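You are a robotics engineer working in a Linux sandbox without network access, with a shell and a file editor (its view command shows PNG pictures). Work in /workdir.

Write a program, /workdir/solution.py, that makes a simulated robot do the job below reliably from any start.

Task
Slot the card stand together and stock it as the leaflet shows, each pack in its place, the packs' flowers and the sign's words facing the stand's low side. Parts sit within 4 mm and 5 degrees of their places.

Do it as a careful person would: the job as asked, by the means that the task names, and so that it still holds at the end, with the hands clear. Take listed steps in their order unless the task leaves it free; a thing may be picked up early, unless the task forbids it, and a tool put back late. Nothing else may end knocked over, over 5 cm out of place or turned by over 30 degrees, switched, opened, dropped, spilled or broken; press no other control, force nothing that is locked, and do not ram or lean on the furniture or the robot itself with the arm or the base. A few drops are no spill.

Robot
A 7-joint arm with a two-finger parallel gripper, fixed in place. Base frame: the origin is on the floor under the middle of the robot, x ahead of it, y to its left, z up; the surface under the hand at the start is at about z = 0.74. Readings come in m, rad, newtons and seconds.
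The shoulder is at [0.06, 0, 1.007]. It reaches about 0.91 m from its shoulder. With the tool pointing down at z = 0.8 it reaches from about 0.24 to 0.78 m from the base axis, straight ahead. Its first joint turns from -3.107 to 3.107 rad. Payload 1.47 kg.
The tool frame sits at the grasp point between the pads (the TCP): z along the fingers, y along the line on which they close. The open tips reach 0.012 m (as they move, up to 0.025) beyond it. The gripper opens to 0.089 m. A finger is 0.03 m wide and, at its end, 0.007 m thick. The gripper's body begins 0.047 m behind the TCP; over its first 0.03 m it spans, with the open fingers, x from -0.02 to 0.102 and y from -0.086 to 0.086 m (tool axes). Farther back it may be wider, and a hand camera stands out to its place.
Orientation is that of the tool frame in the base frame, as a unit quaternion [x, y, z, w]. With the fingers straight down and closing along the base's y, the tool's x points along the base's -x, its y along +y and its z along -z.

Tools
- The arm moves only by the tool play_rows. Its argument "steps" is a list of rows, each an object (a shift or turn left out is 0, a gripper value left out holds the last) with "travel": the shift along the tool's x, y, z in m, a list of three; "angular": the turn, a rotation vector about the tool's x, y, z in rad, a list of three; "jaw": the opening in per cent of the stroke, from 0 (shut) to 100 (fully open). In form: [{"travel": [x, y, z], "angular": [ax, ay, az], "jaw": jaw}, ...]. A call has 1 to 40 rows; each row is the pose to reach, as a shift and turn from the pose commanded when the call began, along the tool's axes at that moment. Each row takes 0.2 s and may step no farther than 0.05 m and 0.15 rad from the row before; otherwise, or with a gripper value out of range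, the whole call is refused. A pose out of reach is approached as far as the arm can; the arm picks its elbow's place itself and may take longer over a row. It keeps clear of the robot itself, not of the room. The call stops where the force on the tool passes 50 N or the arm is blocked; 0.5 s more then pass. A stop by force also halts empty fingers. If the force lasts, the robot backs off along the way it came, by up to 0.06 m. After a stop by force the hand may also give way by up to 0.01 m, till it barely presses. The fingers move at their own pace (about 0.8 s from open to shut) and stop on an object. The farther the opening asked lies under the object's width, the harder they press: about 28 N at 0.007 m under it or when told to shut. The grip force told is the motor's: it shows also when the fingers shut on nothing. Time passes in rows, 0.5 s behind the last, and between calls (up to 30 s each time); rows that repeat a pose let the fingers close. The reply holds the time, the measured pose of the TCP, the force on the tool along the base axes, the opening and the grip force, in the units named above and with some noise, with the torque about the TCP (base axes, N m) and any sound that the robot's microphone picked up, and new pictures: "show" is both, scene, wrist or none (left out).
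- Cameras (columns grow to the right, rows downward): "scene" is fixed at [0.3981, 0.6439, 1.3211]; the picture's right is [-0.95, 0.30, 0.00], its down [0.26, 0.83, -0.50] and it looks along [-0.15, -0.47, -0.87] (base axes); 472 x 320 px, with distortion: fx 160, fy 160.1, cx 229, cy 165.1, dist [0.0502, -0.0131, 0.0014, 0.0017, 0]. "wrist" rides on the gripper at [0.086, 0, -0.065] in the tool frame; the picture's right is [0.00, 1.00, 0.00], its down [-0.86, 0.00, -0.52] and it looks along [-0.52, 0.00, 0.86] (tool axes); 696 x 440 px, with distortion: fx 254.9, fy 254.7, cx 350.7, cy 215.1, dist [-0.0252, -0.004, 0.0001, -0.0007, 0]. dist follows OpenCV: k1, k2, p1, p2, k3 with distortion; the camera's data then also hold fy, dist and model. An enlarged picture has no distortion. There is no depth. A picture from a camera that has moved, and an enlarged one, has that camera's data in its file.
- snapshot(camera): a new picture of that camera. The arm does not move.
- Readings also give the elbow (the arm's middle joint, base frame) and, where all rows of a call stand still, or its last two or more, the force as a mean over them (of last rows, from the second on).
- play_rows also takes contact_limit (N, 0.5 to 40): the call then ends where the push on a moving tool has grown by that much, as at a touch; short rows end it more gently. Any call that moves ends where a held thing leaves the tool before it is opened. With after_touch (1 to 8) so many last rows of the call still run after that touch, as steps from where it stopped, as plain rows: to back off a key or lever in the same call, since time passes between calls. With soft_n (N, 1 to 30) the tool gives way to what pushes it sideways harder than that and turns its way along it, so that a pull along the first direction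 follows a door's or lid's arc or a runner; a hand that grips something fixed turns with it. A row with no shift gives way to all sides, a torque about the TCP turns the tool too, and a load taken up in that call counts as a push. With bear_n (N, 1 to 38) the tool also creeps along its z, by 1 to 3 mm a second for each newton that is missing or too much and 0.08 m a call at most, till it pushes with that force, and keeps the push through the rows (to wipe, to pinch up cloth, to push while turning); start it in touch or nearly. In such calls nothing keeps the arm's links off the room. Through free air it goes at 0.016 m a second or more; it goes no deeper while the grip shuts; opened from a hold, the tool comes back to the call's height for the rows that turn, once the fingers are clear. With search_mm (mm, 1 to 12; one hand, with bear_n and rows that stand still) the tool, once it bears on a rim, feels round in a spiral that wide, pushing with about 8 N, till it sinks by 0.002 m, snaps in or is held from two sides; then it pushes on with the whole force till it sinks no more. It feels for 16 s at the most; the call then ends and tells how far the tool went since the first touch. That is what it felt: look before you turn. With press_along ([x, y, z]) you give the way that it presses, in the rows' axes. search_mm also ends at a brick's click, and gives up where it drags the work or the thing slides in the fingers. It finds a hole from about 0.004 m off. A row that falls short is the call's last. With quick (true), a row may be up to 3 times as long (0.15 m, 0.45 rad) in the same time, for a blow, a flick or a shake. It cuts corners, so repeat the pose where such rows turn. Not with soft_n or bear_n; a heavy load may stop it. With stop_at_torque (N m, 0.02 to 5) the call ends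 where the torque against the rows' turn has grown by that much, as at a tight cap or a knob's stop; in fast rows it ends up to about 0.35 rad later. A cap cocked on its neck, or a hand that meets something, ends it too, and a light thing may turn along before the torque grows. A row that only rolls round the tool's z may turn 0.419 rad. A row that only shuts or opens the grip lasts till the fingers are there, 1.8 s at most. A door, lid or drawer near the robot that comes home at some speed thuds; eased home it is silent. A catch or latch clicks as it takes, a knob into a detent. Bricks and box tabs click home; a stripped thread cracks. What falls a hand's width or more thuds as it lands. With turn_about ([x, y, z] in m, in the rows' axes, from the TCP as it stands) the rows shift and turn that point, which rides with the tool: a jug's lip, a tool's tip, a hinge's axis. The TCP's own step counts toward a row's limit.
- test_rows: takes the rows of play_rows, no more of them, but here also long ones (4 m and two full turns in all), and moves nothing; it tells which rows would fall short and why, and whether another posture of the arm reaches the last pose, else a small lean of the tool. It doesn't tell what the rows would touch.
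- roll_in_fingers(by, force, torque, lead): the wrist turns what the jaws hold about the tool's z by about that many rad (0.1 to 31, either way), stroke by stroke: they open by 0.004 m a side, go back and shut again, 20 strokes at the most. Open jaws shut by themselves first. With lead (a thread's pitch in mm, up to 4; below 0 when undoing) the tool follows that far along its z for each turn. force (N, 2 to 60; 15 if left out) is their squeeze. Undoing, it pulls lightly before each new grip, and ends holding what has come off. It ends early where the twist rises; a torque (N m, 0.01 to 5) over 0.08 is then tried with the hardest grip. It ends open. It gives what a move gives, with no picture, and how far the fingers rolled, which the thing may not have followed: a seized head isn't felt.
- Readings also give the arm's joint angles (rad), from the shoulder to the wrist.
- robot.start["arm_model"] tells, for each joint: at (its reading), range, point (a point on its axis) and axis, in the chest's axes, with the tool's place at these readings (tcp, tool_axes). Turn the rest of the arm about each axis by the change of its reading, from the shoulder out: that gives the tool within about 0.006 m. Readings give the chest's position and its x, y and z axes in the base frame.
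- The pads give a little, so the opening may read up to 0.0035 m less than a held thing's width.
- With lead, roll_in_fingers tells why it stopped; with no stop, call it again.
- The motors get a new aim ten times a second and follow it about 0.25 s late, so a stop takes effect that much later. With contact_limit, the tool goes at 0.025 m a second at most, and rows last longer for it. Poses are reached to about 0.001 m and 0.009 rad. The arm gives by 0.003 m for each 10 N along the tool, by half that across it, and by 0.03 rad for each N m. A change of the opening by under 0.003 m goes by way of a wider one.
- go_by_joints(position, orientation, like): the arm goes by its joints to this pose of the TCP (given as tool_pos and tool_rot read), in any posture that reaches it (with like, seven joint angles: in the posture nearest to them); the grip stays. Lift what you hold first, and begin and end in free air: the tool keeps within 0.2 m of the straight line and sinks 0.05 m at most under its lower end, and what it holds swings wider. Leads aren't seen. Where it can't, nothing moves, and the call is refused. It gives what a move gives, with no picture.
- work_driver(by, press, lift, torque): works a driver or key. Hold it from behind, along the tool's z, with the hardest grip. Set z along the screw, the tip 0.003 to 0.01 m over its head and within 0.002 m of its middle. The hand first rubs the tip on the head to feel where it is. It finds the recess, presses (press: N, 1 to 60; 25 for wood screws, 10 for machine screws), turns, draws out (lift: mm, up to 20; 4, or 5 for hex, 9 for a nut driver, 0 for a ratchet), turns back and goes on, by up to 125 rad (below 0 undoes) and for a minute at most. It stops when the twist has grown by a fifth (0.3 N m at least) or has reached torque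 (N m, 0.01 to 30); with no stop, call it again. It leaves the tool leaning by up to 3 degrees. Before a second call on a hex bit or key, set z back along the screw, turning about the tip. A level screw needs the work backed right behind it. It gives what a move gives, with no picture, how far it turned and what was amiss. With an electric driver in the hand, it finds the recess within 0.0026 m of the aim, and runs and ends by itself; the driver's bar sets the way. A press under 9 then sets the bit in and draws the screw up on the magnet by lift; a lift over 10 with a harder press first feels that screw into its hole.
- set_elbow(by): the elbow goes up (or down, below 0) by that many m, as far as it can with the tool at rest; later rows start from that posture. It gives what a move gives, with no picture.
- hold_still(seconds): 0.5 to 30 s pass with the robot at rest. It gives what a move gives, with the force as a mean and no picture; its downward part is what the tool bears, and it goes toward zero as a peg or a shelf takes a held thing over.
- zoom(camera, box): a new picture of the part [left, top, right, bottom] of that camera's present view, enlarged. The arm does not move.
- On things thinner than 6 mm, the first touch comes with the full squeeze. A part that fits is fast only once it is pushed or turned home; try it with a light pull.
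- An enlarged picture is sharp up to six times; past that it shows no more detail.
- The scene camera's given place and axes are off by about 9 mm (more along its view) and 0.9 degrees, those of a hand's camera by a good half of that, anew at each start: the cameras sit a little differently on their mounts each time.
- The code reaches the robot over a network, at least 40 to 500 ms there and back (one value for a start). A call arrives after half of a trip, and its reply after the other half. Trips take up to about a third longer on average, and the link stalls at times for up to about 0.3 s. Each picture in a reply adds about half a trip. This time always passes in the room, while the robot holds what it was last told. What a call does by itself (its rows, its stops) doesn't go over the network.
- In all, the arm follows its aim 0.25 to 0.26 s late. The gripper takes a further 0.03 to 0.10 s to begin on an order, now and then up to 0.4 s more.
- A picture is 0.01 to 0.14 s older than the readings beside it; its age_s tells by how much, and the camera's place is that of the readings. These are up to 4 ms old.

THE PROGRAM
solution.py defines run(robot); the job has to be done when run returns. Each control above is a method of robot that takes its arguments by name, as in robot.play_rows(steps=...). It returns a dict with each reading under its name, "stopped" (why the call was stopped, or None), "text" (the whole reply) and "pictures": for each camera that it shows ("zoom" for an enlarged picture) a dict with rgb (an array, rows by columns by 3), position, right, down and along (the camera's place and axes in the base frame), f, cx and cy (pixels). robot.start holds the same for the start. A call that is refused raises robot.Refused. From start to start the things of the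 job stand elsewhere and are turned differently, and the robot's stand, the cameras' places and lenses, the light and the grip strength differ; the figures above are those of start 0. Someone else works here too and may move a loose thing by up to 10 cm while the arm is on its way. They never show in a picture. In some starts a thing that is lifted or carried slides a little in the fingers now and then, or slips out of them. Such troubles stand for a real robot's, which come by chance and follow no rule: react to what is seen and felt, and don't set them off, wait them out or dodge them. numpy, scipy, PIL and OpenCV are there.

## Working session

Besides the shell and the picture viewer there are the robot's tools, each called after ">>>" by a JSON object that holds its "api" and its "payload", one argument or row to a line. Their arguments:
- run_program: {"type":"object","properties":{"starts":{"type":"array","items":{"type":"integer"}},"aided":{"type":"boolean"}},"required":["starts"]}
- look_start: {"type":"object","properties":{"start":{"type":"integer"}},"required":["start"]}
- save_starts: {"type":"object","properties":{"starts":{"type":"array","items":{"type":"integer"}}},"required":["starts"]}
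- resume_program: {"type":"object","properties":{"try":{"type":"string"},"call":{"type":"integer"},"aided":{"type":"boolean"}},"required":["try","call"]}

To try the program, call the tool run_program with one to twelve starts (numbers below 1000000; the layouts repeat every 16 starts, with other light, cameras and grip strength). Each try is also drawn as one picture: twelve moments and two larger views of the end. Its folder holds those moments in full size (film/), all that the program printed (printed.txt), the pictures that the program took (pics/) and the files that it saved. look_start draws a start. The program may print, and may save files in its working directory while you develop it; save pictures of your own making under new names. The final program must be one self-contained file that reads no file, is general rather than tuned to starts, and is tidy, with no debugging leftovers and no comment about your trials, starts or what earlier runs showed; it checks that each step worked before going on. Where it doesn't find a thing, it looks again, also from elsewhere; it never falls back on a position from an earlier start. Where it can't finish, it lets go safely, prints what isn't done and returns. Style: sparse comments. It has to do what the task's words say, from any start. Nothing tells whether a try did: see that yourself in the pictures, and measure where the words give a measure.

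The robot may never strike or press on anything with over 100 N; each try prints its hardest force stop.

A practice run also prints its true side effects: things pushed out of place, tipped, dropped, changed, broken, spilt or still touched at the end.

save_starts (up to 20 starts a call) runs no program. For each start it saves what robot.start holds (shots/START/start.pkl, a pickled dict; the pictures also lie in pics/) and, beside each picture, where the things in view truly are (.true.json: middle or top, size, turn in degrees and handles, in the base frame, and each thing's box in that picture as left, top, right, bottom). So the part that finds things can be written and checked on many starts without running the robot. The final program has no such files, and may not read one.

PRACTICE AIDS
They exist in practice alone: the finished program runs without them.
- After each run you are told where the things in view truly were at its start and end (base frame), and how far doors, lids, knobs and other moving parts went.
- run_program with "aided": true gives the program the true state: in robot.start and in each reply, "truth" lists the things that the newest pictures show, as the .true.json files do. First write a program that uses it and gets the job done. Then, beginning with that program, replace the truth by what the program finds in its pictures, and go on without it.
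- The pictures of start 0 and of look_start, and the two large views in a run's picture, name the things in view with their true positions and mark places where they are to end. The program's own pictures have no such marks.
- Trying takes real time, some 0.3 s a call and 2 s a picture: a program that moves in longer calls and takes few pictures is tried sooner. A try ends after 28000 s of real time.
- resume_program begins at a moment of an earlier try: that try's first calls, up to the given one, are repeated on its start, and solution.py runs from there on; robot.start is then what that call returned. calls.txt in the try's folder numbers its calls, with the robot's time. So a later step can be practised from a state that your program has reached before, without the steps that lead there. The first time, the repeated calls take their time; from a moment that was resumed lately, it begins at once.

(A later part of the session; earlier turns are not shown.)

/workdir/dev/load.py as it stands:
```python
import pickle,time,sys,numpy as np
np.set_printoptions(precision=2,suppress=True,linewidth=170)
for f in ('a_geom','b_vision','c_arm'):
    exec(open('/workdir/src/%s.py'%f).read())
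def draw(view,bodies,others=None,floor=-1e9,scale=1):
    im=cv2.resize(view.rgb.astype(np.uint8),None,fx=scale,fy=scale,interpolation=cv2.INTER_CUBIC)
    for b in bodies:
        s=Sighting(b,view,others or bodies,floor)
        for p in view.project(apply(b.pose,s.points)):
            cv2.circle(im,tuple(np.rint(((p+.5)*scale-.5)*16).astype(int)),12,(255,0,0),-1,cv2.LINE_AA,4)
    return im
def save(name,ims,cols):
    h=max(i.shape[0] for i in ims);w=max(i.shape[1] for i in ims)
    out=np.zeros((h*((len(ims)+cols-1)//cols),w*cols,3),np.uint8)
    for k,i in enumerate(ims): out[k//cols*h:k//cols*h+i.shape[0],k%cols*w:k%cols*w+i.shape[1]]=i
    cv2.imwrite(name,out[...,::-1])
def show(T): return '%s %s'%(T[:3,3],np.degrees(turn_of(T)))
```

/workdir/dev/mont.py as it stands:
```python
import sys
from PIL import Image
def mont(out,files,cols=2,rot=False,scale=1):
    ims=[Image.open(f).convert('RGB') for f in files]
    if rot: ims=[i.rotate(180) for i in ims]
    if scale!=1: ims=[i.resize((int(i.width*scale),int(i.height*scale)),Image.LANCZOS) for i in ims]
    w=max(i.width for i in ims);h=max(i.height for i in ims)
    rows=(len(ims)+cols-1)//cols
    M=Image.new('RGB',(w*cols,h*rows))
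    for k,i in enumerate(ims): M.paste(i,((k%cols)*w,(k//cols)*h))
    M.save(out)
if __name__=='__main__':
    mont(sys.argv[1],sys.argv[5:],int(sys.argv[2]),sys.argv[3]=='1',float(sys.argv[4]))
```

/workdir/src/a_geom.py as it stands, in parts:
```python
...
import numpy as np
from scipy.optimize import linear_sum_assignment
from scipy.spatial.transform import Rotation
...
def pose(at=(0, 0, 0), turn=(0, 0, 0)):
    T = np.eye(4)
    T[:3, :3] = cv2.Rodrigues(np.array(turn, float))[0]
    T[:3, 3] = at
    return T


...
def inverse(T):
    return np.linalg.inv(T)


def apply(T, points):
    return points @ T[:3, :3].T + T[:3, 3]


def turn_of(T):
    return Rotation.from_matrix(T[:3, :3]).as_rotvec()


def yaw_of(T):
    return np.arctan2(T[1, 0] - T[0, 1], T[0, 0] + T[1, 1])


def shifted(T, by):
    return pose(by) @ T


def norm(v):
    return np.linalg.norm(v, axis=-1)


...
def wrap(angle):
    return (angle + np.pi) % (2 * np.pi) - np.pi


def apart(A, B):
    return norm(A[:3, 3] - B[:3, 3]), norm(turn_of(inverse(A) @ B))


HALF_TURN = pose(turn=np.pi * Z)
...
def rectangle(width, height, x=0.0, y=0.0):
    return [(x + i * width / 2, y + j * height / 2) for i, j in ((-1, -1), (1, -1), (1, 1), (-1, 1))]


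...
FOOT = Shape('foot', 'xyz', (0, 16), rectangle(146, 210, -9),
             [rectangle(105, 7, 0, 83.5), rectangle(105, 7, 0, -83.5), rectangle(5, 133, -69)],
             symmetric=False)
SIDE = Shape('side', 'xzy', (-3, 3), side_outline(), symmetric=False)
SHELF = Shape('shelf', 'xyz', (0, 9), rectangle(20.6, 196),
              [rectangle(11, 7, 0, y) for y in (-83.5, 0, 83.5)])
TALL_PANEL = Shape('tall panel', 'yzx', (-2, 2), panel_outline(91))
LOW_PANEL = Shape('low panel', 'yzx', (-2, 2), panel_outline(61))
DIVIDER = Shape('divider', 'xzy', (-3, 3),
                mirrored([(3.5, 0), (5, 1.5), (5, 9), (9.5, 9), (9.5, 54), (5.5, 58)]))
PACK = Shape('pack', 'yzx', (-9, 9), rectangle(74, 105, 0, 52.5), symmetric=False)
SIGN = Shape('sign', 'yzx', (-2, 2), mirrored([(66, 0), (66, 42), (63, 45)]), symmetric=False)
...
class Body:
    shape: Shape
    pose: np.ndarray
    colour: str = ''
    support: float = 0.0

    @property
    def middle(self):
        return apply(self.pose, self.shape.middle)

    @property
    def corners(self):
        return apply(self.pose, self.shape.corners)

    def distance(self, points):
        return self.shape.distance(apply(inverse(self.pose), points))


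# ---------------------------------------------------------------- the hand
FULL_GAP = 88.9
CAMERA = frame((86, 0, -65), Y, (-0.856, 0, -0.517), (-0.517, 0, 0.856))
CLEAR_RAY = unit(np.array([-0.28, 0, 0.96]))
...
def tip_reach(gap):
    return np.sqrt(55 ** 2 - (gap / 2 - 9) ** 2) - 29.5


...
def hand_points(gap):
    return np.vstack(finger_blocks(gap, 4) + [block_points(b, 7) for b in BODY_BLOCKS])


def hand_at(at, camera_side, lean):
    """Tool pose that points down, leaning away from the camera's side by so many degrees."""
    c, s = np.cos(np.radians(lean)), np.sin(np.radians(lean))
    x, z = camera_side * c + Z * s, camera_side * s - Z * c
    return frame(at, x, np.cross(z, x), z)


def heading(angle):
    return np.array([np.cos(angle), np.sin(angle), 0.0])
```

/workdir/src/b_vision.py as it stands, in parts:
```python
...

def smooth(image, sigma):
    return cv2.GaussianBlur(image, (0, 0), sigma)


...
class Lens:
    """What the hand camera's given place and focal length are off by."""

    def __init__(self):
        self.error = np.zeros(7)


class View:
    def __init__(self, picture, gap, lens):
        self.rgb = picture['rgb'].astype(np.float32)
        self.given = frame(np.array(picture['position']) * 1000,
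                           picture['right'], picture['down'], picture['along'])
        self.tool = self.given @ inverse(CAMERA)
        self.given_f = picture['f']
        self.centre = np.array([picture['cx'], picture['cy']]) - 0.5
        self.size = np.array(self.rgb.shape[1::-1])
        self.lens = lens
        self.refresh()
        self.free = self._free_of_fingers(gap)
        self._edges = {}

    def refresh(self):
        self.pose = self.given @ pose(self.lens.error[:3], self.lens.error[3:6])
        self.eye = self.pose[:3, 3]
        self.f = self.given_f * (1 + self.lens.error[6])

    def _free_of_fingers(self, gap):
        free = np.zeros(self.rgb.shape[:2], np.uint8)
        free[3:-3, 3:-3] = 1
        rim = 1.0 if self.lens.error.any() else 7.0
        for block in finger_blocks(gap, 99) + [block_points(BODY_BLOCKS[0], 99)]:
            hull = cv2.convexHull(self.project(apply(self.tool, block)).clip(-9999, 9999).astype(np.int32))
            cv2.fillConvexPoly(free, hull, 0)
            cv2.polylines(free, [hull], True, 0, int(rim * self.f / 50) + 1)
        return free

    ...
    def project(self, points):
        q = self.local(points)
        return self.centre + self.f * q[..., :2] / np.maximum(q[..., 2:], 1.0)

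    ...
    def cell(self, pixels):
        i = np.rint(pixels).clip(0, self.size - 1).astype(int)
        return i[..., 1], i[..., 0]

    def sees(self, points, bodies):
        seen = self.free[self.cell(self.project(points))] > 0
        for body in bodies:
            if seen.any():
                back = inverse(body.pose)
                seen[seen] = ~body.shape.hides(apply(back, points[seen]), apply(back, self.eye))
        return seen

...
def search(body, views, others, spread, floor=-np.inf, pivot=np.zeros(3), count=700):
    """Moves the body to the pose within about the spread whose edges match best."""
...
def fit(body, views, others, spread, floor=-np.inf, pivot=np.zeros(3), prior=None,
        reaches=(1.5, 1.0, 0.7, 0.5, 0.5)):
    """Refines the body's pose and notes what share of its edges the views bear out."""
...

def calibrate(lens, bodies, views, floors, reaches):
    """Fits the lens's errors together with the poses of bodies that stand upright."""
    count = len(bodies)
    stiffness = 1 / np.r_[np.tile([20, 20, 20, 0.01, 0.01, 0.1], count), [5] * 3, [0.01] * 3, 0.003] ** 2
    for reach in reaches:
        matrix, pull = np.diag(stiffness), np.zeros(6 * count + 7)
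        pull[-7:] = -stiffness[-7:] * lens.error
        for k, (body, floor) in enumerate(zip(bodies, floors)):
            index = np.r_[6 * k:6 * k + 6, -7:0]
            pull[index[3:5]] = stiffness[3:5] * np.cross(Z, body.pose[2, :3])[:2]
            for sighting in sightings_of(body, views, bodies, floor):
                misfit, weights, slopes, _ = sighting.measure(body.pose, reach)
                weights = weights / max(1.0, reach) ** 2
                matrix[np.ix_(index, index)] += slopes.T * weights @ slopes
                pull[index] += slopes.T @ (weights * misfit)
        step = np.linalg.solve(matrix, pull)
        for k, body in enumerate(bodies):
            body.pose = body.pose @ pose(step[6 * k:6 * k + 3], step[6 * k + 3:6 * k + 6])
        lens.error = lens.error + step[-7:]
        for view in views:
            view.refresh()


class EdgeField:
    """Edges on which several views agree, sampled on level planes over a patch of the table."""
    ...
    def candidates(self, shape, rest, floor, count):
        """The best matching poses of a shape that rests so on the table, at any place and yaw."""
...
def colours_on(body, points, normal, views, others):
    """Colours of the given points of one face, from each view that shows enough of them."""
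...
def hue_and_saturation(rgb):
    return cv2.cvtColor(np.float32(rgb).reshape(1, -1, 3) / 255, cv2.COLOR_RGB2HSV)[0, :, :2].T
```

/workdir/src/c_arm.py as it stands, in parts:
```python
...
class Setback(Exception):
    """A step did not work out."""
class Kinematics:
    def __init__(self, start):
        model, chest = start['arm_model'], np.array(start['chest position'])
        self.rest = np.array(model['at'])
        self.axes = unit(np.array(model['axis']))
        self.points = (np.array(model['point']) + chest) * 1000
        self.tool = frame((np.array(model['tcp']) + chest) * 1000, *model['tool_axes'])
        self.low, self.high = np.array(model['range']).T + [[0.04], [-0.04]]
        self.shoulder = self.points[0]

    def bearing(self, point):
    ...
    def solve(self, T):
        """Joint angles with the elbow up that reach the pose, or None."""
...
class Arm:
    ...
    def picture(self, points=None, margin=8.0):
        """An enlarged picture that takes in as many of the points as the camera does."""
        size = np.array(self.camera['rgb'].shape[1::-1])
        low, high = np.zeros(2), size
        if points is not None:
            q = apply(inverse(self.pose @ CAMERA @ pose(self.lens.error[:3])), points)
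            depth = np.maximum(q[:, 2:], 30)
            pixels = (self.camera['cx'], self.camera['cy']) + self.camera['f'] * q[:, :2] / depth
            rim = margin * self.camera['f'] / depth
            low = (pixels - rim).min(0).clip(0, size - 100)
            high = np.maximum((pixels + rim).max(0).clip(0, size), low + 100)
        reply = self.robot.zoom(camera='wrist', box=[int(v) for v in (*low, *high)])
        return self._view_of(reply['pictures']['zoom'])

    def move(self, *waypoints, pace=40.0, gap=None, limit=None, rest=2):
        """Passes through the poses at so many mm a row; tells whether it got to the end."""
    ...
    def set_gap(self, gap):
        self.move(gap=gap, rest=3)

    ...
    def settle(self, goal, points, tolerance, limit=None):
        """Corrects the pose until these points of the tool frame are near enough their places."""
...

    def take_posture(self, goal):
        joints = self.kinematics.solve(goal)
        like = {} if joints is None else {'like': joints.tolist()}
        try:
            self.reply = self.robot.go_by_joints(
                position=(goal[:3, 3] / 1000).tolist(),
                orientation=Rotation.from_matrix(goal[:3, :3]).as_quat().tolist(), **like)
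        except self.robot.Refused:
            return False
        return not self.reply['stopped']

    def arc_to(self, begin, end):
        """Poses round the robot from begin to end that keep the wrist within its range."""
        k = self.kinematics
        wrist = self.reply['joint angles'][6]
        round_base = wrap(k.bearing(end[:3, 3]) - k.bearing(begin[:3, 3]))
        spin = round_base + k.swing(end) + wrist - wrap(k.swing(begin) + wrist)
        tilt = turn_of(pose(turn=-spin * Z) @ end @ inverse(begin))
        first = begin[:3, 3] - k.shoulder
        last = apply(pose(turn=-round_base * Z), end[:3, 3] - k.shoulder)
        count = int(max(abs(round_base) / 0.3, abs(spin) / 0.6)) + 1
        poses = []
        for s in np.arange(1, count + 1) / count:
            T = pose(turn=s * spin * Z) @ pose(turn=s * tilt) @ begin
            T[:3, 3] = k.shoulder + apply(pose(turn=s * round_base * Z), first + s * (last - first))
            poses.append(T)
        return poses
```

```bash
cd /workdir && cat > /tmp/t4.py <<'EOF'
exec(open('/workdir/dev/load.py').read())
K=np.array([1,1,1,1e-3,1e-3,1e-3,1e-3])
for s,e,F in ((10,[-4.07,0,-9.78,-2.81,6.13,-7.21,.36],pose((457.98,-80.51,751.4))),(4,[ 0.09,-7.43,-3.75,-1.86,-4.72,-2.56,1.81],pose((449.93,266.28,751.19),Z*np.pi/4)),(6,[3.09,-6.27,14.81,-0.21,-3.8,0.76,0.12],pose((416.33,443.19,750.69),Z*np.pi/4))):
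    if str(s) not in sys.argv[1:]: continue
    rec,truth,b=pickle.load(open('/workdir/runs/007_start%d/data.pkl'%s,'rb'))
    lens=Lens(); lens.error=e*K; V=[View(p,g,lens) for n,p,g in rec]
    field=EdgeField(V,F@pose((-9,-20,0)),(220,460))
    for shape,z,n in ((PACK,1,6),(TALL_PANEL,1,3),(LOW_PANEL,1,1),(SIDE,1,2),(SHELF,6,3),(DIVIDER,2,3),(SIGN,1,1)):
        t0=time.time()
        C=field.candidates(shape,pose(z*Z),14,n+4)
        t1=time.time()
        print(shape.name,round(t1-t0,1))
        for T in C:
            b=Body(shape,T); 
            search(b,V,[],(2,2,2,.01,.01,.03),floor=F[2,3]+14,count=300); fit(b,V,[],(3,3,3,.02,.02,.05),floor=F[2,3]+14)
            R=inverse(F)@b.pose; print('   ',(inverse(F)@T)[:2,3],R[:3,3],round(np.degrees(yaw_of(R)),1),round(b.support,2))
        print(round(time.time()-t1,1))
EOF
python3 /tmp/t4.py 10
```

```text
pack 1.6
    [   9. -272.] [  10.43 -272.02    0.98] 0.3 0.83
    [  65. -272.] [  65.68 -271.39    0.86] 0.1 0.81
    [ 121. -368.] [ 118.94 -369.45    1.08] -0.2 0.76
    [ 121. -272.] [ 120.32 -271.96    0.72] 0.0 0.83
    [  39. -226.] [  38.29 -226.6     0.66] 89.8 0.44
    [   9. -368.] [  11.78 -368.7     0.72] 179.9 0.69
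    [  11. -282.] [  10.07 -273.2     0.76] -0.3 0.75
    [  65. -256.] [  64.32 -257.16    1.01] -0.1 0.56
    [   9. -294.] [   9.52 -291.95    0.94] 0.6 0.59
    [  65. -368.] [  67.35 -366.57    0.32] -0.1 0.64
0.7
tall panel 0.7
    [ 49. 280.] [ 49.8  279.72   1.81] 0.0 0.91
    [ 87. 280.] [ 87.11 279.93   1.75] 0.0 0.86
    [125. 280.] [123.67 279.89   2.14] 0.0 0.87
    [ 13. 280.] [ 13.02 280.36  -3.04] 0.0 0.5
    [ 49. 252.] [ 49.96 255.37   3.28] -0.1 0.52
    [123.  80.] [124.4   79.8    0.77] 0.2 0.31
    [  19. -306.] [  18.39 -305.11    6.3 ] 0.1 0.33
0.8
low panel 0.8
    [ 13. 280.] [ 12.91 279.93   1.22] -0.0 0.86
    [ 49. 280.] [ 49.66 279.82   1.19] 0.0 0.64
    [137. 270.] [137.72 270.82  -1.98] -0.3 0.48
    [ 141. -284.] [ 142.02 -282.65    1.88] 0.0 0.43
    [ 141. -320.] [ 142.71 -319.94    1.73] -0.0 0.48
0.4
side 1.7
    [  69. -198.] [  68.04 -197.98    1.12] 180.0 0.7
    [  67. -152.] [  68.02 -151.94    1.66] -0.0 0.82
    [   3. -184.] [   4.47 -182.97    1.24] -89.4 0.28
    [ 113. -288.] [ 114.31 -287.93    2.43] 90.4 0.3
    [ 109. -318.] [ 109.39 -322.2    -3.66] 93.3 0.34
    [  -1. -226.] [   0.64 -225.2     4.03] 84.5 0.33
0.9
shelf 0.6
    [-41. 280.] [-40.41 279.77   6.14] 1.0 0.98
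    [-87. 280.] [-86.55 279.62   6.28] 177.9 0.98
    [-133.  280.] [-132.57  279.65    6.08] 1.0 0.97
    [-87. 270.] [-86.54 269.78   7.3 ] 177.8 0.75
    [-39. 270.] [-40.19 270.49   6.8 ] 0.9 0.79
    [-133.  270.] [-132.37  272.24    6.32] 1.0 0.74
    [-41. 298.] [-40.63 297.41   6.51] 0.9 0.78
0.6
divider 0.0
    [ 15. 190.] [ 13.01 189.83   3.05] 95.7 0.41
    [-131. -240.] [-130.96 -237.98    3.88] 138.2 0.45
    [ 51. 190.] [ 51.26 189.68   0.91] 93.3 0.43
    [ 49. 202.] [ 49.98 203.56  -0.99] 88.3 0.42
    [ 121. -416.] [ 120.98 -415.77    3.58] 68.2 0.43
    [-131. -148.] [-130.79 -148.86    1.58] 5.7 0.73
    [  65. -222.] [  67.2  -222.81   -3.01] 0.2 0.42
0.3
sign 0.6
    [ 13. 248.] [ 12.77 246.73  -0.54] 0.0 0.51
    [ -79. -340.] [ -78.11 -338.93    2.04] -0.2 0.7
    [ 13. 286.] [ 12.9  286.29   0.12] -0.0 0.36
    [ -69. -340.] [ -71.24 -339.17    0.9 ] 173.8 0.45
    [ 13. 314.] [ 12.76 316.94  -6.23] 0.1 0.42
0.3
```

```bash
cd /workdir && ls d0 | head -50; cat dev/gs.py | head -70; cat > /tmp/t5.py <<'EOF'
exec(open('/workdir/dev/load.py').read())
d=pickle.load(open('/workdir/runs/005_start0/data.pkl','rb'))
print(type(d),len(d)); 
try:
    for r in d[:3]: print([type(x) if not isinstance(x,str) else x for x in r])
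except Exception as e: print(e, list(d)[:5])
EOF
python3 /tmp/t5.py
```

```text
d.npy
divA.png
divA_0.png
divB.png
divB_0.png
divB_1.png
footA.png
footA_0.png
footB.png
footB_0.png
footC.png
footC_0.png
footC_1.png
footC_2.png
footC_3.png
footD.png
footD_0.png
footE.png
footE_0.png
panelA.png
panelA_0.png
panelA_1.png
panelB.png
panelB_0.png
panelB_1.png
shelfA.png
shelfA_0.png
shelfA_1.png
shelfA_2.png
sideA.png
sideA_0.png
sideA_1.png
sideA_2.png
sideB.png
sideB_0.png
sideC.png
sideC_0.png
signA.png
signA_0.png
signA_1.png
signB.png
signB_0.png
signB_1.png
exec(open('/workdir/src/a_geom.py').read())
import pickle, json
def grip(tip,toward,lean,gap):
    a=np.radians(lean); z=-Z*np.cos(a)+toward*np.sin(a); x=toward*np.cos(a)+Z*np.sin(a)
    return frame(np.array(tip)-z*tip_reach(gap),x,np.cross(z,x),z)
seq=[(FOOT,(0,0,0)),(SIDE,(0,83.5,0)),(SIDE,(0,-83.5,0))]+[(SHELF,(26*i-26,0,42+30*i)) for i in range(3)]+[(TALL_PANEL,(26*i-13,0,18+30*i)) for i in range(3)]+[(LOW_PANEL,(-39,0,18))]+[(DIVIDER,(26*i-26,0,42+30*i)) for i in range(3)]+[(PACK,(26*i-26,s*41.75,51+30*i)) for i in range(3) for s in(1,-1)]+[(SIGN,(-69,0,0))]
def clear(k,G,gap,up=0):
    P=apply(pose(np.array(seq[k][1])+up*Z)@G,hand_points(gap))
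    c=[(round(float(s.distance(P-np.array(at)).min()),1),s.name) for s,at in seq[:k]]+[(round(P[:,2].min(),1),'mat')]
    return min(c)
class Kin:
    def __init__(s,st):
        m=st['arm_model']; s.q0=np.array(m['at']); s.ax=unit(np.array(m['axis'])); c=np.array(st['chest position'])
        s.pt=(np.array(m['point'])+c)*1000; s.T0=frame((np.array(m['tcp'])+c)*1000,*np.array(m['tool_axes'])); s.lim=np.array(m['range'])
    def fk(s,q):
        T=np.eye(4); A=[];P=[]
        for a,p,d in zip(s.ax,s.pt,q-s.q0):
            A.append(T[:3,:3]@a);P.append(apply(T,p)); M=pose(turn=a*d); M[:3,3]=p-M[:3,:3]@p; T=T@M
        T=T@s.T0; A=np.array(A)
        return T,np.vstack([np.cross(A,T[:3,3]-np.array(P)).T/300,A.T])
    def ik(s,T,q=None):
        if q is None:
            az=np.arctan2(T[1,3],T[0,3]-60); q=np.array([az,0.3,0,1.8,0,1.0,-wrap(np.arctan2(T[1,0],T[0,0])-az)])
        for i in range(80):
            F,J=s.fk(q); e=np.r_[(T[:3,3]-F[:3,3])/300,turn_of(T@inverse(F))]
            if norm(e)<1e-3: return q
            W=np.array([1,1,0.3,1,1,1,1]); J=J*W
            dq=W*(J.T@np.linalg.solve(J@J.T+2e-3*np.eye(6),e)); q=np.clip(q+dq/max(1,norm(dq)/0.5),s.lim[:,0]+.03,s.lim[:,1]-.03)
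        return None
if __name__=='__main__':
    print('low panel')
    for y in (60,70,80,88):
        print(y,[(l,clear(9,grip((0,y,61-13),-Y,l,4),9)) for l in (15,25,35,45,-25,-35)])
    print('sign')
    for up in (0,5):
      for y,z in ((50,33),(54,33),(54,36),(58,33),(58,36)):
        print(up,y,z,[(l,*clear(19,grip((0,y,z),-Y,l,4),8,up)) for l in (35,40,45,50,55,60,65)])
    print('div')
    for k in (10,11,12):
      for x in (-6,-8):
        print(k,x,[(l,*clear(k,grip((x,0,58-14),X,l,6),11)) for l in (0,10,20,30)],[(l,*clear(k,grip((x,0,58-16),-X,l,6),11)) for l in (0,-10)])
    print('shelf',[[clear(k,grip((0,0,0),Y,l,21),30) for l in (0,10,20)] for k in (3,4,5)])
    print('tall',[[clear(k,grip((0,0,91-20),Y,l,4),12) for l in (0,25,40)] for k in (6,7,8)])
    print('pack',[[clear(k,grip((0,0,105-20),-Y,l,18),25) for l in (0,20,40)] for k in range(13,19)])
    K=Kin(pickle.load(open('/workdir/shots/0/start.pkl','rb')))
    for s in (0,3,4,5,6,10,11,12):
        th=json.load(open(f'/workdir/shots/{s}/pics/000_scene.true.json'))['things']; out=[]
        for t in th:
            if t['name'][:4] in('blue','pink','gree') or t is th[5]:
                pk='pack' in t['name']; T=pose((t['centre'][0]*1000,t['centre'][1]*1000,752),Z*np.radians(t['yaw']+90))
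                r=[]
                for up in (30,125):
                    r.append(next((l for l in (0,10,20,30,40,50,60) if K.ik(shifted(T@grip((0,10 if pk else 0,85 if pk else 71),-Y if pk else Y,l,18),up*Z)) is not None),None))
                out.append((t['name'][:4],r))
        print(s,out)
<class 'list'> 42
['footA', <class 'dict'>, <class 'dict'>]
['footA_0', <class 'dict'>, <class 'dict'>]
['footB', <class 'dict'>, <class 'dict'>]
```

```bash
cd /workdir && python3 dev/mont.py /tmp/m.png 3 0 0.65 d0/sideA.png d0/sideB.png d0/sideC.png d0/signA.png d0/signB.png d0/signA_1.png
```

```text
(no output)
```

View /tmp/m.png

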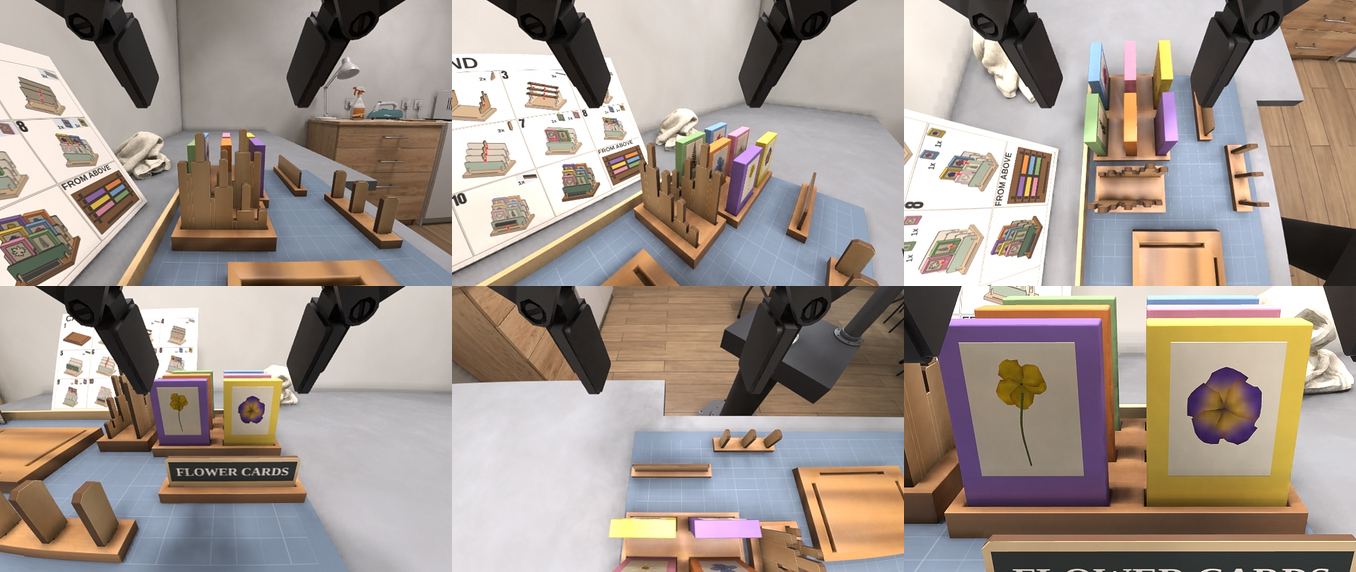

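```bash
cd /workdir && df -h . | tail -1 && python3 - <<'EOF'
p='src/b_vision.py';t=open(p).read()
t=t.replace('''    def __init__(self):
        self.error = np.zeros(7)
''','''    def __init__(self):
        self.correct(np.zeros(7))

    def correct(self, error):
        self.error, self.pose, self.stretch = error, pose(error[:3], error[3:6]), 1 + error[6]
''')
t=t.replace('''        self.refresh()
        self.free''','''        self.free''')
t=t.replace('''    def refresh(self):
        self.pose = self.given @ pose(self.lens.error[:3], self.lens.error[3:6])
        self.eye = self.pose[:3, 3]
        self.f = self.given_f * (1 + self.lens.error[6])
''','''    @property
    def pose(self):
        return self.given @ self.lens.pose

    @property
    def eye(self):
        return self.pose[:3, 3]

    @property
    def f(self):
        return self.given_f * self.lens.stretch
''')
t=t.replace('''        lens.error = lens.error + step[-7:]
        for view in views:
            view.refresh()
''','''        lens.correct(lens.error + step[-7:])
''')
t=t.replace('''def calibrate(lens, bodies''','''def reconcile(lens, body, views, poses):
    """Sets the lens's errors and the body's pose so as to explain the pose that each view gave."""
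    corners, first = body.shape.corners, body.pose
    seen = [view.project(apply(T, corners)) for view, T in zip(views, poses)]

    def misfit(x):
        lens.correct(x[:7].copy())
        body.pose = first @ pose(x[7:10], x[10:])
        return np.r_[np.ravel([view.project(body.corners) for view in views]) - np.ravel(seen),
                     0.1 * x[:7] / LENS_SPREAD]

    misfit(least_squares(misfit, np.zeros(13), x_scale='jac').x)


def calibrate(lens, bodies''')
t=t.replace("[5] * 3, [0.01] * 3, 0.003] ** 2","LENS_SPREAD] ** 2")
t=t.replace('''def smooth(image''','''LENS_SPREAD = np.array([6, 6, 12, 0.01, 0.01, 0.01, 0.001])


def smooth(image''')
t=t.replace("rim = 1.0 if self.lens.error.any() else 7.0","rim = 1.0 if self.lens.error.any() else 10.0")
open(p,'w').write(t)
p='src/a_geom.py';t=open(p).read()
t=t.replace("import linear_sum_assignment","import least_squares, linear_sum_assignment")
t+='''

def viewpoint(target, camera_side, lean, distance):
    return hand_at(target, camera_side, lean) @ pose(-CAMERA[:3, 3] - distance * CLEAR_RAY)
'''
open(p,'w').write(t)
p='src/c_arm.py';t=open(p).read()
t=t.replace("        self.shoulder = self.points[0]\n","        self.low[5] = 0.3  # keeps the wrist from flipping\n        self.shoulder = self.points[0]\n")
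t=t.replace("CAMERA @ pose(self.lens.error[:3])","CAMERA @ self.lens.pose")
t=t.replace("count = int(max(abs(round_base) / 0.3, abs(spin) / 0.6)) + 1","count = int(max(apart(begin, end)[0] / 36, abs(spin) / 0.24)) + 1")
t=t.replace("for s in np.arange(1, count + 1) / count:\n            T = pose(turn=s * spin","for s in np.linspace(0, 1, count + 1):\n            T = pose(turn=s * spin")
t=t.replace('''    def take_posture(''','''    def raise_elbow(self):
        if abs(self.reply['joint angles'][2]) > 0.5:
            self.reply = self.robot.set_elbow(by=0.2)

    def take_posture(''')
open(p,'w').write(t)
EOF
cat > src/d_plan.py <<'EOF'


# ---------------------------------------------------------------- the leaflet

@dataclass
class Grip:
    """How a part is held, in its own axes."""
    tip: tuple
    camera_side: np.ndarray
    leans: tuple
    slack: float

    @property
    def axis(self):
        return abs(np.cross(self.camera_side, Z))

    def tool(self, lean, width):
        return hand_at(self.tip, self.camera_side, lean) @ pose(-tip_reach(width) * Z)


@dataclass
class Step:
    """A part's seat in the stand, and the offsets from it that the part passes on its way in.

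    Where the hand has no room to go all the way, the part is let go at the height `drop`,
    bowed forward by `bow` degrees, and slides home.
    """
    name: str
    shape: Shape
    seat: tuple
    way: list
    colour: str = ''
    drop: float = 0.0
    bow: float = 0.0


GRIPS = {SIDE: Grip((26, 0, 89), X, (0, 10), 8),
         SHELF: Grip((0, 0, 0), Y, (15, 0, 25), 9),
         TALL_PANEL: Grip((0, 0, 73), Y, (25, 10, 35, 40), 8),
         LOW_PANEL: Grip((0, 0, 50), Y, (0, 10, 20), 3),
         DIVIDER: Grip((-7, 0, 44), X, (17,), 6),
         PACK: Grip((0, 5, 85), -Y, (0, 15, 30, 40), 7),
         SIGN: Grip((0, 54, 32), -Y, (40,), 3)}
HUES = {'pink': 330, 'green': 105, 'yellow': 52, 'blue': 208, 'purple': 273, 'orange': 29}
TIERS = (('front', 'pink', 'green'), ('middle', 'yellow', 'blue'), ('back', 'purple', 'orange'))


def leaflet():
    steps = [Step(f'{name} side', SIDE, (0, y, 0), [(0, 0, 21)])
             for name, y in (('left', 83.5), ('right', -83.5))]
    tiers = [(name, colours, 26 * i - 26, 30 * i + 42) for i, (name, *colours) in enumerate(TIERS)]
    steps += [Step(f'{name} shelf', SHELF, (x, 0, z), [(0, 0, 38)]) for name, _, x, z in tiers]
    for name, _, x, z in tiers:
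        way = [(2, 0, 28), (0, 0, 20)] if name == 'back' else [(-2.5, 0, 57), (0, 0, 50)]
        steps.append(Step(f'{name} tall panel', TALL_PANEL, (x + 13, 0, z - 24), way))
    steps.append(Step('low panel', LOW_PANEL, (-39, 0, 18), [(-2, 0, 28), (0, 0, 20)], drop=10, bow=2.5))
    steps += [Step(f'{name} divider', DIVIDER, (x, 0, z), [(-2, 0, 50), (0, 0, 36), (0, 0, 14)])
              for name, _, x, z in tiers]
    for _, colours, x, z in tiers:
        steps += [Step(f'{colour} pack', PACK, (x, 41.75 * side, z + 9),
                       [(-2.5, 2.5 * side, 42), (0, 0, 34)], colour)
                  for colour, side in zip(colours, (1, -1))]
    return steps + [Step('sign', SIGN, (-69, 0, 0), [(0, 0, 21)], drop=10, bow=3.5)]
EOF
cat > src/e_scene.py <<'EOF'


# ---------------------------------------------------------------- what stands where

TABLE = 740.0
RACK_TOP = 15.0
RACK_RESTS = {PACK: 1, TALL_PANEL: 1, SIDE: 1, SHELF: 6, LOW_PANEL: 1, SIGN: 1, DIVIDER: 2}


def turned_round(body):
    return Body(body.shape, body.pose @ pose(body.shape.middle * (2, 2, 0)) @ HALF_TURN, body.colour)


def overlap(body, other):
    return (norm(body.middle - other.middle) < body.shape.radius + other.shape.radius
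            and other.distance(apply(body.pose, body.shape.points)).min() < 1.0)


def face_points(x, ys, zs):
    return np.array([(x, y, z) for y in ys for z in zs], float)


class Scene:
    def __init__(self, foot):
        self.foot, self.loose, self.placed = foot, [], []

    @property
    def stand(self):
        return [self.foot] + self.placed

    @property
    def bodies(self):
        return self.stand + self.loose

    @property
    def level(self):
        return self.foot.pose[2, 3]

    def clearance(self, points, ignored=None):
        return min([points[:, 2].min() - self.level]
                   + [b.distance(points).min() for b in self.bodies if b is not ignored])

    def lift_needed(self, points):
        """How far the points must rise to pass over all that is near them."""
        lift = self.level + 45 - points[:, 2].min()
        for body in self.bodies:
            centre, sizes, angle = cv2.minAreaRect(body.corners[:, :2].astype(np.float32))
            q = apply(inverse(pose((*centre, 0), np.radians(angle) * Z)), points)
            near = (abs(q[:, :2]) < np.array(sizes) / 2 + 25).all(1)
            if near.any():
                lift = max(lift, body.corners[:, 2].max() + 20 - points[near, 2].min())
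        return lift

    def refit(self, body, views):
        return fit(body, views, self.bodies, (2, 2, 2, 0.02, 0.02, 0.03), self.level + RACK_TOP)

    def find(self, shape, count, field, views):
        floor, found = self.level + RACK_TOP, []
        for T in field.candidates(shape, pose(RACK_RESTS[shape] * Z), RACK_TOP - 2, 80):
            body = Body(shape, T)
            if len(found) < count + 10 and not any(overlap(body, other) for other in self.bodies):
                turn = 3 / norm(shape.size[:2] / 2)
                search(body, views, self.bodies, (2, 2, 2, 0.01, 0.01, turn), floor, count=300)
                self.refit(body, views)
                found.append(body)
        while found and count:
            best = max(found, key=lambda b: b.support)
            if best.support < 0.55:
                break
            self.loose.append(best)
            count -= 1
            found = [b for b in found if not overlap(b, best)]
            for body in found:
                if norm(body.middle - best.middle) < 120:
                    self.refit(body, views)

    def print_on(self, body, views, side):
        """The share of a pack's or the sign's face that differs from its plain colour, if seen."""
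        if body.shape is SIGN:
            plain = face_points(0, range(-50, 51, 10), [45])
            probes = face_points(2 * side, range(-58, 59, 4), (20, 37))
        else:
            plain = face_points(0, range(-25, 26, 5), [105])
            probes = face_points(9 * side, range(-20, 21, 4), (85, 90))
        top = colours_on(body, plain, Z, views, self.bodies)
        face = colours_on(body, probes, side * X, views, self.bodies)
        if not len(top) or not len(face):
            return None
        if body.shape is SIGN:
            return np.mean(hue_and_saturation(face)[1] < 0.25)
        (hue, saturation), (hues, saturations) = hue_and_saturation(np.median(top, 0)), hue_and_saturation(face)
        return np.mean((saturations < 0.7 * saturation) | (abs(wrap(np.radians(hues - hue))) > 0.5))

    def read_faces(self, fresh, views):
        """Turns the models of packs and sign to face as the things do, and names the packs."""
        for body in fresh:
            if body.shape in (PACK, SIGN):
                front, back = (self.print_on(body, views, side) for side in (1, -1))
                print('faces', body.shape.name, front, back)
                if front is None and back is None:
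                    self.loose.remove(body)
                elif (0.4 if front is None else front) < (0.4 if back is None else back):
                    body.pose = body.pose @ HALF_TURN
        packs = [b for b in self.loose if b.shape is PACK and not b.colour]
        names = [name for name in HUES if name not in [b.colour for b in self.bodies]]
        misses = []
        for pack in packs:
            top = colours_on(pack, face_points(0, range(-25, 26, 5), [105]), Z, views, self.bodies)
            hue = hue_and_saturation(np.median(top, 0))[0, 0]
            print('hue', hue)
            misses.append([wrap(np.radians(hue - HUES[name])) ** 2 for name in names])
        if packs:
            for i, j in zip(*linear_sum_assignment(misses)):
                packs[i].colour = names[j]

    def track_stand(self, views, held=()):
        before, others = self.foot.pose, self.bodies + list(held)
        spread = (2, 2, 0.3, 0.001, 0.001, 0.02)
        search(self.foot, views, others, spread, count=300)
        support = fit(self.foot, views, others, spread, prior=before)
        for body in self.placed:
            body.pose = self.foot.pose @ inverse(before) @ body.pose
        return support


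def mat_in(view, foot):
    """Pose and half sizes of the mat: the patch that has the colour seen round the foot."""
    ring = apply(foot.pose, np.array([(x, y, 0) for x in (-100, -9, 82) for y in range(-120, 121, 10)
                                      if x != -9 or abs(y) == 120], float))
    soft = np.log(smooth(view.rgb, 1.5) + 8)
    tint = soft - soft.mean(2, keepdims=True)
    cells = view.cell(view.project(ring))
    alike = (norm(tint - np.median(tint[cells], 0)) < 0.12) & (view.free > 0)
    labels = cv2.connectedComponents(cv2.dilate(alike.astype(np.uint8), np.ones((3, 3), np.uint8)))[1]
    rows, columns = np.nonzero(alike & (labels == np.median(labels[cells])))
    rays = np.column_stack([(np.column_stack([columns, rows]) - view.centre) / view.f,
                            np.ones(len(rows))]) @ view.pose[:3, :3].T
    points = view.eye + rays * (foot.pose[2, 3] - view.eye[2]) / rays[:, 2:]
    centre, sizes, angle = cv2.minAreaRect(np.vstack([points, ring])[:, :2].astype(np.float32))
    turn = np.radians(angle) + (np.pi / 2 if sizes[0] > sizes[1] else 0)
    return pose((*centre, foot.pose[2, 3]), turn * Z), np.minimum(np.sort(sizes) / 2, (300, 550))
EOF
cat > src/f_job.py <<'EOF'


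# ---------------------------------------------------------------- the job

class Job:
    def __init__(self, robot):
        self.arm = Arm(robot)
        self.to_do = leaflet()
        self.scene = self.mat = self.mat_halves = None
        self.held = self.in_hand = None

    # ---- moving about

    def reaches(self, *poses):
        return all(self.arm.kinematics.solve(T) is not None for T in poses)

    def travel(self, goal, gap=None):
        """Goes to the goal, or as near above it as is clear of everything."""
        arm = self.arm
        points = hand_points(max(arm.gap, gap or 0))[::9]
        if self.held:
            points = np.vstack([points, apply(self.in_hand, self.held.shape.points[::3])])
        path = arm.arc_to(arm.pose, goal)
        lifts = np.pad([max(0, self.scene.lift_needed(apply(T, points))) for T in path], 1)
        lifts = np.max([lifts[:-2], lifts[1:-1], lifts[2:]], axis=0)
        heights = lifts + [T[2, 3] for T in path]
        heights = np.minimum(np.maximum.accumulate(heights), np.maximum.accumulate(heights[::-1])[::-1])
        path = [shifted(T, (height - T[2, 3]) * Z) for T, height in zip(path, heights)]
        if not arm.move(*path, gap=gap) or apart(arm.pose, path[-1])[0] > 10:
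            raise Setback(f"the arm did not get there ({arm.reply['stopped']})")

    def look_at(self, patch, halves, camera_side, lean, distance):
        goal = viewpoint(patch[:3, 3], camera_side, lean, distance)
        if not self.reaches(goal):
            return []
        self.travel(goal, FULL_GAP)
        return [self.arm.picture(apply(patch, np.array([(*p, 0) for p in rectangle(*np.multiply(halves, 2))])))]

    # ---- finding things

    def find_foot(self):
        arm, k = self.arm, self.arm.kinematics
        first = k.bearing(arm.pose[:3, 3])
        for turn in (0, -0.6, 0.6, -1.2, 1.2, -1.8, 1.8):
            side = heading(first + turn)
            target = k.shoulder * (1, 1, 0) + 520 * side + (TABLE + 8) * Z
            if not arm.take_posture(viewpoint(target, side, 22, 430)):
                continue
            arm.set_gap(FULL_GAP)
            views = [arm.picture()]
            field = EdgeField(views, pose(target, (first + turn) * Z), (280, 420))
            feet = [Body(FOOT, T) for T in field.candidates(FOOT, np.eye(4), 1, 4)]
            feet += [turned_round(foot) for foot in feet]
            for foot in feet:
                search(foot, views, [], (6, 6, 12, 0.01, 0.01, 0.05))
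                fit(foot, views, [], (9, 9, 15, 0.02, 0.02, 0.1), reaches=(4, 3, 2, 2))
            feet = [f for f in feet if f.support > 0.8 and views[0].sees(f.corners, []).mean() > 0.5]
            if feet:
                return max(feet, key=lambda f: f.support)
        raise Setback('the foot was not found')

    def calibrate(self):
        foot, lens = self.scene.foot, self.arm.lens
        bearing = self.arm.kinematics.bearing(foot.middle)
        overview = self.look_at(foot.pose, (900, 900), heading(bearing), 16, 470)
        views = []
        for swing, lean, distance in ((1.5, 0, 240), (1.3, 42, 270), (-1.5, 38, 300), (-2.5, 12, 210)):
            views += self.look_at(foot.pose @ pose(FOOT.middle), (100, 125), heading(bearing + swing), lean, distance)
        fits = {view: Body(FOOT, foot.pose) for view in overview + views}
        for view, body in fits.items():
            search(body, [view], [], (10, 10, 10, 0.01, 0.01, 0.02), count=1500)
            fit(body, [view], [], (20, 20, 20, 0.04, 0.04, 0.1), reaches=(3, 2, 1, 1, 0.7, 0.5))
        views = [view for view, body in fits.items() if body.support > 0.75]
        if len(views) < 4 or not overview:
            raise Setback('the foot was not seen well enough')
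        reconcile(lens, foot, views, [fits[view].pose for view in views])
        foot.pose = max((foot, turned_round(foot)), key=lambda f: fit(f, views, [], (1, 1, 1, 0.01, 0.01, 0.01))).pose
        calibrate(lens, [foot], views, [-np.inf], (1, 0.7, 0.5))
        if fit(foot, views, [], (1, 1, 1, 0.001, 0.001, 0.01)) < 0.8:
            raise Setback('the views of the foot disagree')
        self.mat, self.mat_halves = mat_in(overview[0], foot)
        if self.mat[:3, 0] @ heading(bearing) < 0:
            self.mat = self.mat @ HALF_TURN
        return views

    def missing(self, shape):
        return sum(s.shape is shape for s in self.to_do) - sum(b.shape is shape for b in self.scene.loose)

    def survey(self):
        scene, views = self.scene, []
        reach = self.mat_halves[1] - 70
        stations = np.linspace(-reach, reach, int(reach / 80) + 1)
        for lean, row in ((34, stations), (4, stations[::-1])):
            for y in row:
                for ease in (0, 0.5, 1):
                    view = self.look_at(self.mat @ pose(y * Y), (self.mat_halves[0] + 10, 230), self.mat[:3, 0],
                                        lean + ease * (19 - lean), 350)
                    views += view
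                    if view:
                        break
        field = EdgeField(views, self.mat, self.mat_halves + 60)
        known = list(scene.loose)
        for shape in RACK_RESTS:
            if self.missing(shape):
                scene.find(shape, self.missing(shape), field, views)
        for body in scene.loose:
            scene.refit(body, views)
        scene.read_faces([b for b in scene.loose if b not in known], views)
        return views

    # ---- one part

    def choose(self, step):
        """A loose part for the step, and the tool's pose in that part's axes."""
        scene, grip = self.scene, GRIPS[step.shape]
        width = step.shape.size @ grip.axis
        seat = scene.foot.pose @ pose(step.seat)
        parts = [b for b in scene.loose if b.shape is step.shape and b.colour == step.colour]
        for body in parts:
            if body.shape.symmetric and body.pose[:3, 0] @ seat[:3, 0] < 0:
                body.pose = body.pose @ HALF_TURN
        for lean in grip.leans:
            tool = grip.tool(lean, width)
            for body in sorted(parts, key=lambda b: norm(b.middle - self.arm.kinematics.shoulder)):
                grasp = body.pose @ tool
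                if self.reaches(grasp, shifted(grasp, (step.shape.size[2] + 25) * Z), seat @ tool):
                    return body, tool
        raise Setback('it is out of reach' if parts else 'it was not found')

    def pick(self, step):
        arm, scene, grip = self.arm, self.scene, GRIPS[step.shape]
        body, tool = self.choose(step)
        width = step.shape.size @ grip.axis
        depth = step.shape.size[2] - grip.tip[2]
        self.travel(shifted(body.pose @ tool, (depth + 35) * Z), width + 14)
        views = [arm.picture(body.corners, 15)]
        before = body.pose
        support = fit(body, views, scene.bodies, (1, 1, 0.2, 0.003, 0.003, 0.02), scene.level + RACK_TOP - 2)
        print('  look', round(support, 2), show(inverse(before) @ body.pose))
        if support < 0.5:
            raise Setback('it is no longer where it was')
        grasp = body.pose @ tool
        arm.move(shifted(grasp, (depth + 12) * Z), rest=0)
        if not arm.move(grasp, pace=4, limit=5, rest=1):
            raise Setback('the fingers met something')
        arm.settle(grasp, np.array([[-60, 0, 25], [60, 0, 25]]), 0.5)
        arm.set_gap(0)
        print('  gap', arm.gap, arm.force, show(inverse(grasp) @ arm.pose))
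        if not -3.6 < arm.gap - width < 1.5:
            raise Setback('the fingers did not close on it')
        slid = inverse(body.pose @ tool) @ arm.pose
        self.in_hand = inverse(tool @ pose(slid[:3, 3] * (1, 0, 1), turn_of(slid) * Y))
        self.held = body
        scene.loose.remove(body)
        if not arm.move(shifted(arm.pose, 20 * Z), pace=5, rest=0):
            raise Setback('it did not come free')

    def align(self, step, views):
        """Measures the stand and how the part sits in the fingers; gives the part's seat."""
        arm, scene, body, grip = self.arm, self.scene, self.held, GRIPS[step.shape]
        seat = scene.foot.pose @ pose(step.seat)
        views.append(arm.picture(np.vstack([apply(arm.pose @ self.in_hand, step.shape.corners),
                                            apply(seat, step.shape.corners), scene.foot.corners])))
        expected = body.pose = views[-1].tool @ self.in_hand
        tip, axis = np.array(grip.tip, float), grip.axis
        firm = fit(body, views[-1:], scene.bodies, np.r_[0.3 + 0.2 * axis, 0.01 - 0.005 * axis], pivot=tip)
        slid = Body(body.shape, body.pose)
        spread = np.r_[5 - 4.7 * axis, 0.005 + 0.1 * axis]
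        search(slid, views[-1:], scene.bodies, spread, pivot=tip)
        fit(slid, views[-1:], scene.bodies, spread, pivot=tip, prior=body.pose)
        print('  held', round(firm, 2), show(inverse(expected) @ body.pose), '| slid', round(slid.support, 2),
              show(inverse(expected) @ slid.pose))
        if slid.support > firm + 0.08:
            body.pose = slid.pose
        self.in_hand = inverse(views[-1].tool) @ body.pose
        before = scene.foot.pose
        support = scene.track_stand(views[-1:], [body])
        print('  foot', round(support, 2), show(inverse(before) @ scene.foot.pose))
        if support < 0.5:
            raise Setback('the stand is no longer where it was')
        return scene.foot.pose @ pose(step.seat)

    def tool_for(self, step, seat, offset):
        mouth = pose((14 - step.drop) * Z) if step.shape is SIGN else pose(11 * Z)
        bow = mouth @ pose(turn=-np.radians(step.bow) * Y) @ inverse(mouth)
        return seat @ pose(offset) @ bow @ inverse(self.in_hand)

    def insert(self, step):
        arm, views = self.arm, []
        self.travel(self.tool_for(step, self.scene.foot.pose @ pose(step.seat), step.way[0]))
        seat = self.align(step, views)
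        height = (inverse(seat) @ self.held.pose)[2, 3]
        arm.move(self.tool_for(step, seat, (*step.way[0][:2], height)), rest=0)
        if not arm.move(*(self.tool_for(step, seat, offset) for offset in step.way), pace=4, limit=5):
            raise Setback('it met something on its way in')
        height = step.way[-1][2]
        for nudge in ((0, 0), (0, 0), (0.7, 0), (-0.7, 0), (0, 0.8), (0, -0.8)):
            seat = self.align(step, views)
            corners = apply(self.in_hand, step.shape.corners[step.shape.corners[:, 2] < 1])
            arm.settle(self.tool_for(step, seat, (*nudge, height)), corners, 0.3, limit=6)
            print('  ready', show(inverse(seat) @ arm.pose @ self.in_hand), arm.force)
            arm.move(self.tool_for(step, seat, (*nudge, step.drop or -2.5)), pace=1.5, limit=6, rest=1)
            height = (inverse(seat) @ arm.pose @ self.in_hand)[2, 3]
            print('  down', show(inverse(seat) @ arm.pose @ self.in_hand), arm.force, arm.reply['stopped'])
            if height < step.drop + 1.5:
                return
            height += 4
            arm.move(shifted(arm.pose, 4 * Z), pace=2)
        raise Setback('it does not go in')

    def release(self, step):
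        arm, scene, body, grip = self.arm, self.scene, self.held, GRIPS[step.shape]
        arm.set_gap(step.shape.size @ grip.axis + grip.slack)
        self.held = None
        body.pose = scene.foot.pose @ pose(step.seat)
        scene.placed.append(body)
        depth = step.shape.size[2] - grip.tip[2]
        arm.move(arm.pose @ pose(-(depth + 8) * Z), pace=5, rest=0)
        arm.move(shifted(arm.pose, 50 * Z))

    def check(self, step):
        arm, scene = self.arm, self.scene
        body = scene.placed[-1]
        arm.set_gap(FULL_GAP)
        views = [arm.picture(np.vstack([b.corners for b in scene.stand]))]
        before = scene.foot.pose
        support = scene.track_stand(views)
        spread = (1, 1, 2, 0.02, 0.02, 0.01)
        search(body, views, scene.bodies, spread, count=300)
        fit(body, views, scene.bodies, spread, prior=scene.foot.pose @ pose(step.seat))
        print('  foot', round(support, 2), show(inverse(before) @ scene.foot.pose))
        print('  seated', round(body.support, 2), show(inverse(scene.foot.pose @ pose(step.seat)) @ body.pose))
        body.pose = scene.foot.pose @ pose(step.seat)

    def work(self):
        self.scene = scene = Scene(self.find_foot())
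        views = self.calibrate()
        print('lens', self.arm.lens.error * [1, 1, 1, 1e3, 1e3, 1e3, 1e3], show(scene.foot.pose), show(inverse(scene.foot.pose) @ self.mat), self.mat_halves)
        views += self.survey()
        calibrate(self.arm.lens, scene.bodies, views, [-np.inf] + [scene.level + RACK_TOP - 2] * len(scene.loose), (1, 0.7, 0.5))
        scene.foot.pose = pose(scene.foot.pose[:3, 3], yaw_of(scene.foot.pose) * Z)
        print('lens', self.arm.lens.error * [1, 1, 1, 1e3, 1e3, 1e3, 1e3], show(scene.foot.pose))
        for b in scene.loose:
            print(' ', b.shape.name, b.colour, round(b.support, 2), show(inverse(scene.foot.pose) @ b.pose))
        while self.to_do:
            step = self.to_do[0]
            print(step.name, self.arm.reply['clock'], self.arm.reply['joint angles'])
            self.arm.raise_elbow()
            self.pick(step)
            self.insert(step)
            self.release(step)
            self.check(step)
            self.to_do.pop(0)


def run(robot):
    Job(robot).work()
EOF
cat > dev/tail_debug.py <<'EOF'


# ---- development harness
import builtins, pickle, time, traceback
np.set_printoptions(precision=2, suppress=True, linewidth=200)
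_log = []
def show(T): return '%s %s' % (T[:3, 3], np.degrees(turn_of(T)))
def print(*a): builtins.print(*a, file=_log[0], flush=True)
_run, _init, _picture, _jobs, _states = run, Job.__init__, Arm.picture, [], []
def _job_init(self, robot):
    _jobs.append(self); _init(self, robot)
def _pack(b): return b and (b.shape.name, b.pose.copy(), b.colour)
def _new_picture(self, *a, **k):
    v = _picture(self, *a, **k); j = _jobs[0]; s = j.scene
    _states.append(dict(call=self.robot.calls, who=traceback.extract_stack()[-2].name, gap=self.gap, lens=self.lens.error.copy(),
        step=j.to_do[0].name if j.to_do else '', foot=s and _pack(s.foot), loose=s and [_pack(b) for b in s.loose], placed=s and [_pack(b) for b in s.placed],
        held=_pack(j.held), in_hand=j.in_hand, truth=self.robot.truth, mat=(j.mat, j.mat_halves)))
    return v
Job.__init__, Arm.picture = _job_init, _new_picture
class _Spy:
    def __init__(s, r): s.r, s.calls, s.truth, s.start, s.Refused, s.f = r, 0, None, r.start, r.Refused, open('replies.txt', 'w')
    def __getattr__(s, n):
        def call(**k):
            s.calls += 1
            r = getattr(s.r, n)(**k); s.truth = r.get('truth')
            builtins.print(s.calls, n, [f.name for f in traceback.extract_stack()[-4:-1]], len(k.get('steps', ())), {q: r.get(q) for q in ('clock', 'tool_pos', 'force', 'finger_gap', 'grip_force', 'joint angles', 'stopped')},
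                           [l for l in r['text'].split('\n') if 'sound' in l.lower() or 'hear' in l.lower() or 'short' in l.lower()], file=s.f, flush=True)
            return r
        return call
def run(robot):
    _log.append(open('log.txt', 'w')); t = time.time()
    try: _run(_Spy(robot))
    except Exception:
        print(traceback.format_exc()); builtins.print(traceback.format_exc()[-300:])
    builtins.print('left', [s.name for s in _jobs[0].to_do][:3], 'real', round(time.time() - t), 'cpu', round(time.process_time()))
    pickle.dump(_states, open('states.pkl', 'wb'))
EOF
cat > dev/build.sh <<'EOF'
#!/bin/bash
cd /workdir
cat src/[a-z]_*.py > solution.py
[ "$1" = final ] || cat dev/tail_debug.py >> solution.py
python3 -c "exec(open('/workdir/solution.py').read())"
EOF
chmod +x dev/build.sh; tail -c 100 src/a_geom.py | od -c | tail -2; head -2 src/b_vision.py src/c_arm.py; sed -i '1i\\n' src/b_vision.py src/c_arm.py; dev/build.sh; grep -n -B3 "^# ---------" solution.py | head -40
```

```text
/dev/vda        252G  1.6G   80G   2% /
0000140   A   Y   )  \n
0000144
==> src/b_vision.py <==
# ---------------------------------------------------------------- vision


==> src/c_arm.py <==
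# ---------------------------------------------------------------- the arm

13-X, Y, Z = np.eye(3)
14-
15-
16:# ---------------------------------------------------------------- poses
--
65-HALF_TURN = pose(turn=np.pi * Z)
66-
67-
68:# ---------------------------------------------------------------- the kit
--
200-        return self.shape.distance(apply(inverse(self.pose), points))
201-
202-
203:# ---------------------------------------------------------------- the hand
--
249-    return hand_at(target, camera_side, lean) @ pose(-CAMERA[:3, 3] - distance * CLEAR_RAY)
250-
251-
252:# ---------------------------------------------------------------- vision
--
580-
581-
582-
583:# ---------------------------------------------------------------- the arm
--
754-
755-
756-
757:# ---------------------------------------------------------------- the leaflet
--
817-    return steps + [Step('sign', SIGN, (-69, 0, 0), [(0, 0, 21)], drop=10, bow=3.5)]
818-
819-
820:# ---------------------------------------------------------------- what stands where
--
958-    return pose((*centre, foot.pose[2, 3]), turn * Z), np.minimum(np.sort(sizes) / 2, (300, 550))
959-
960-
961:# ---------------------------------------------------------------- the job
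```

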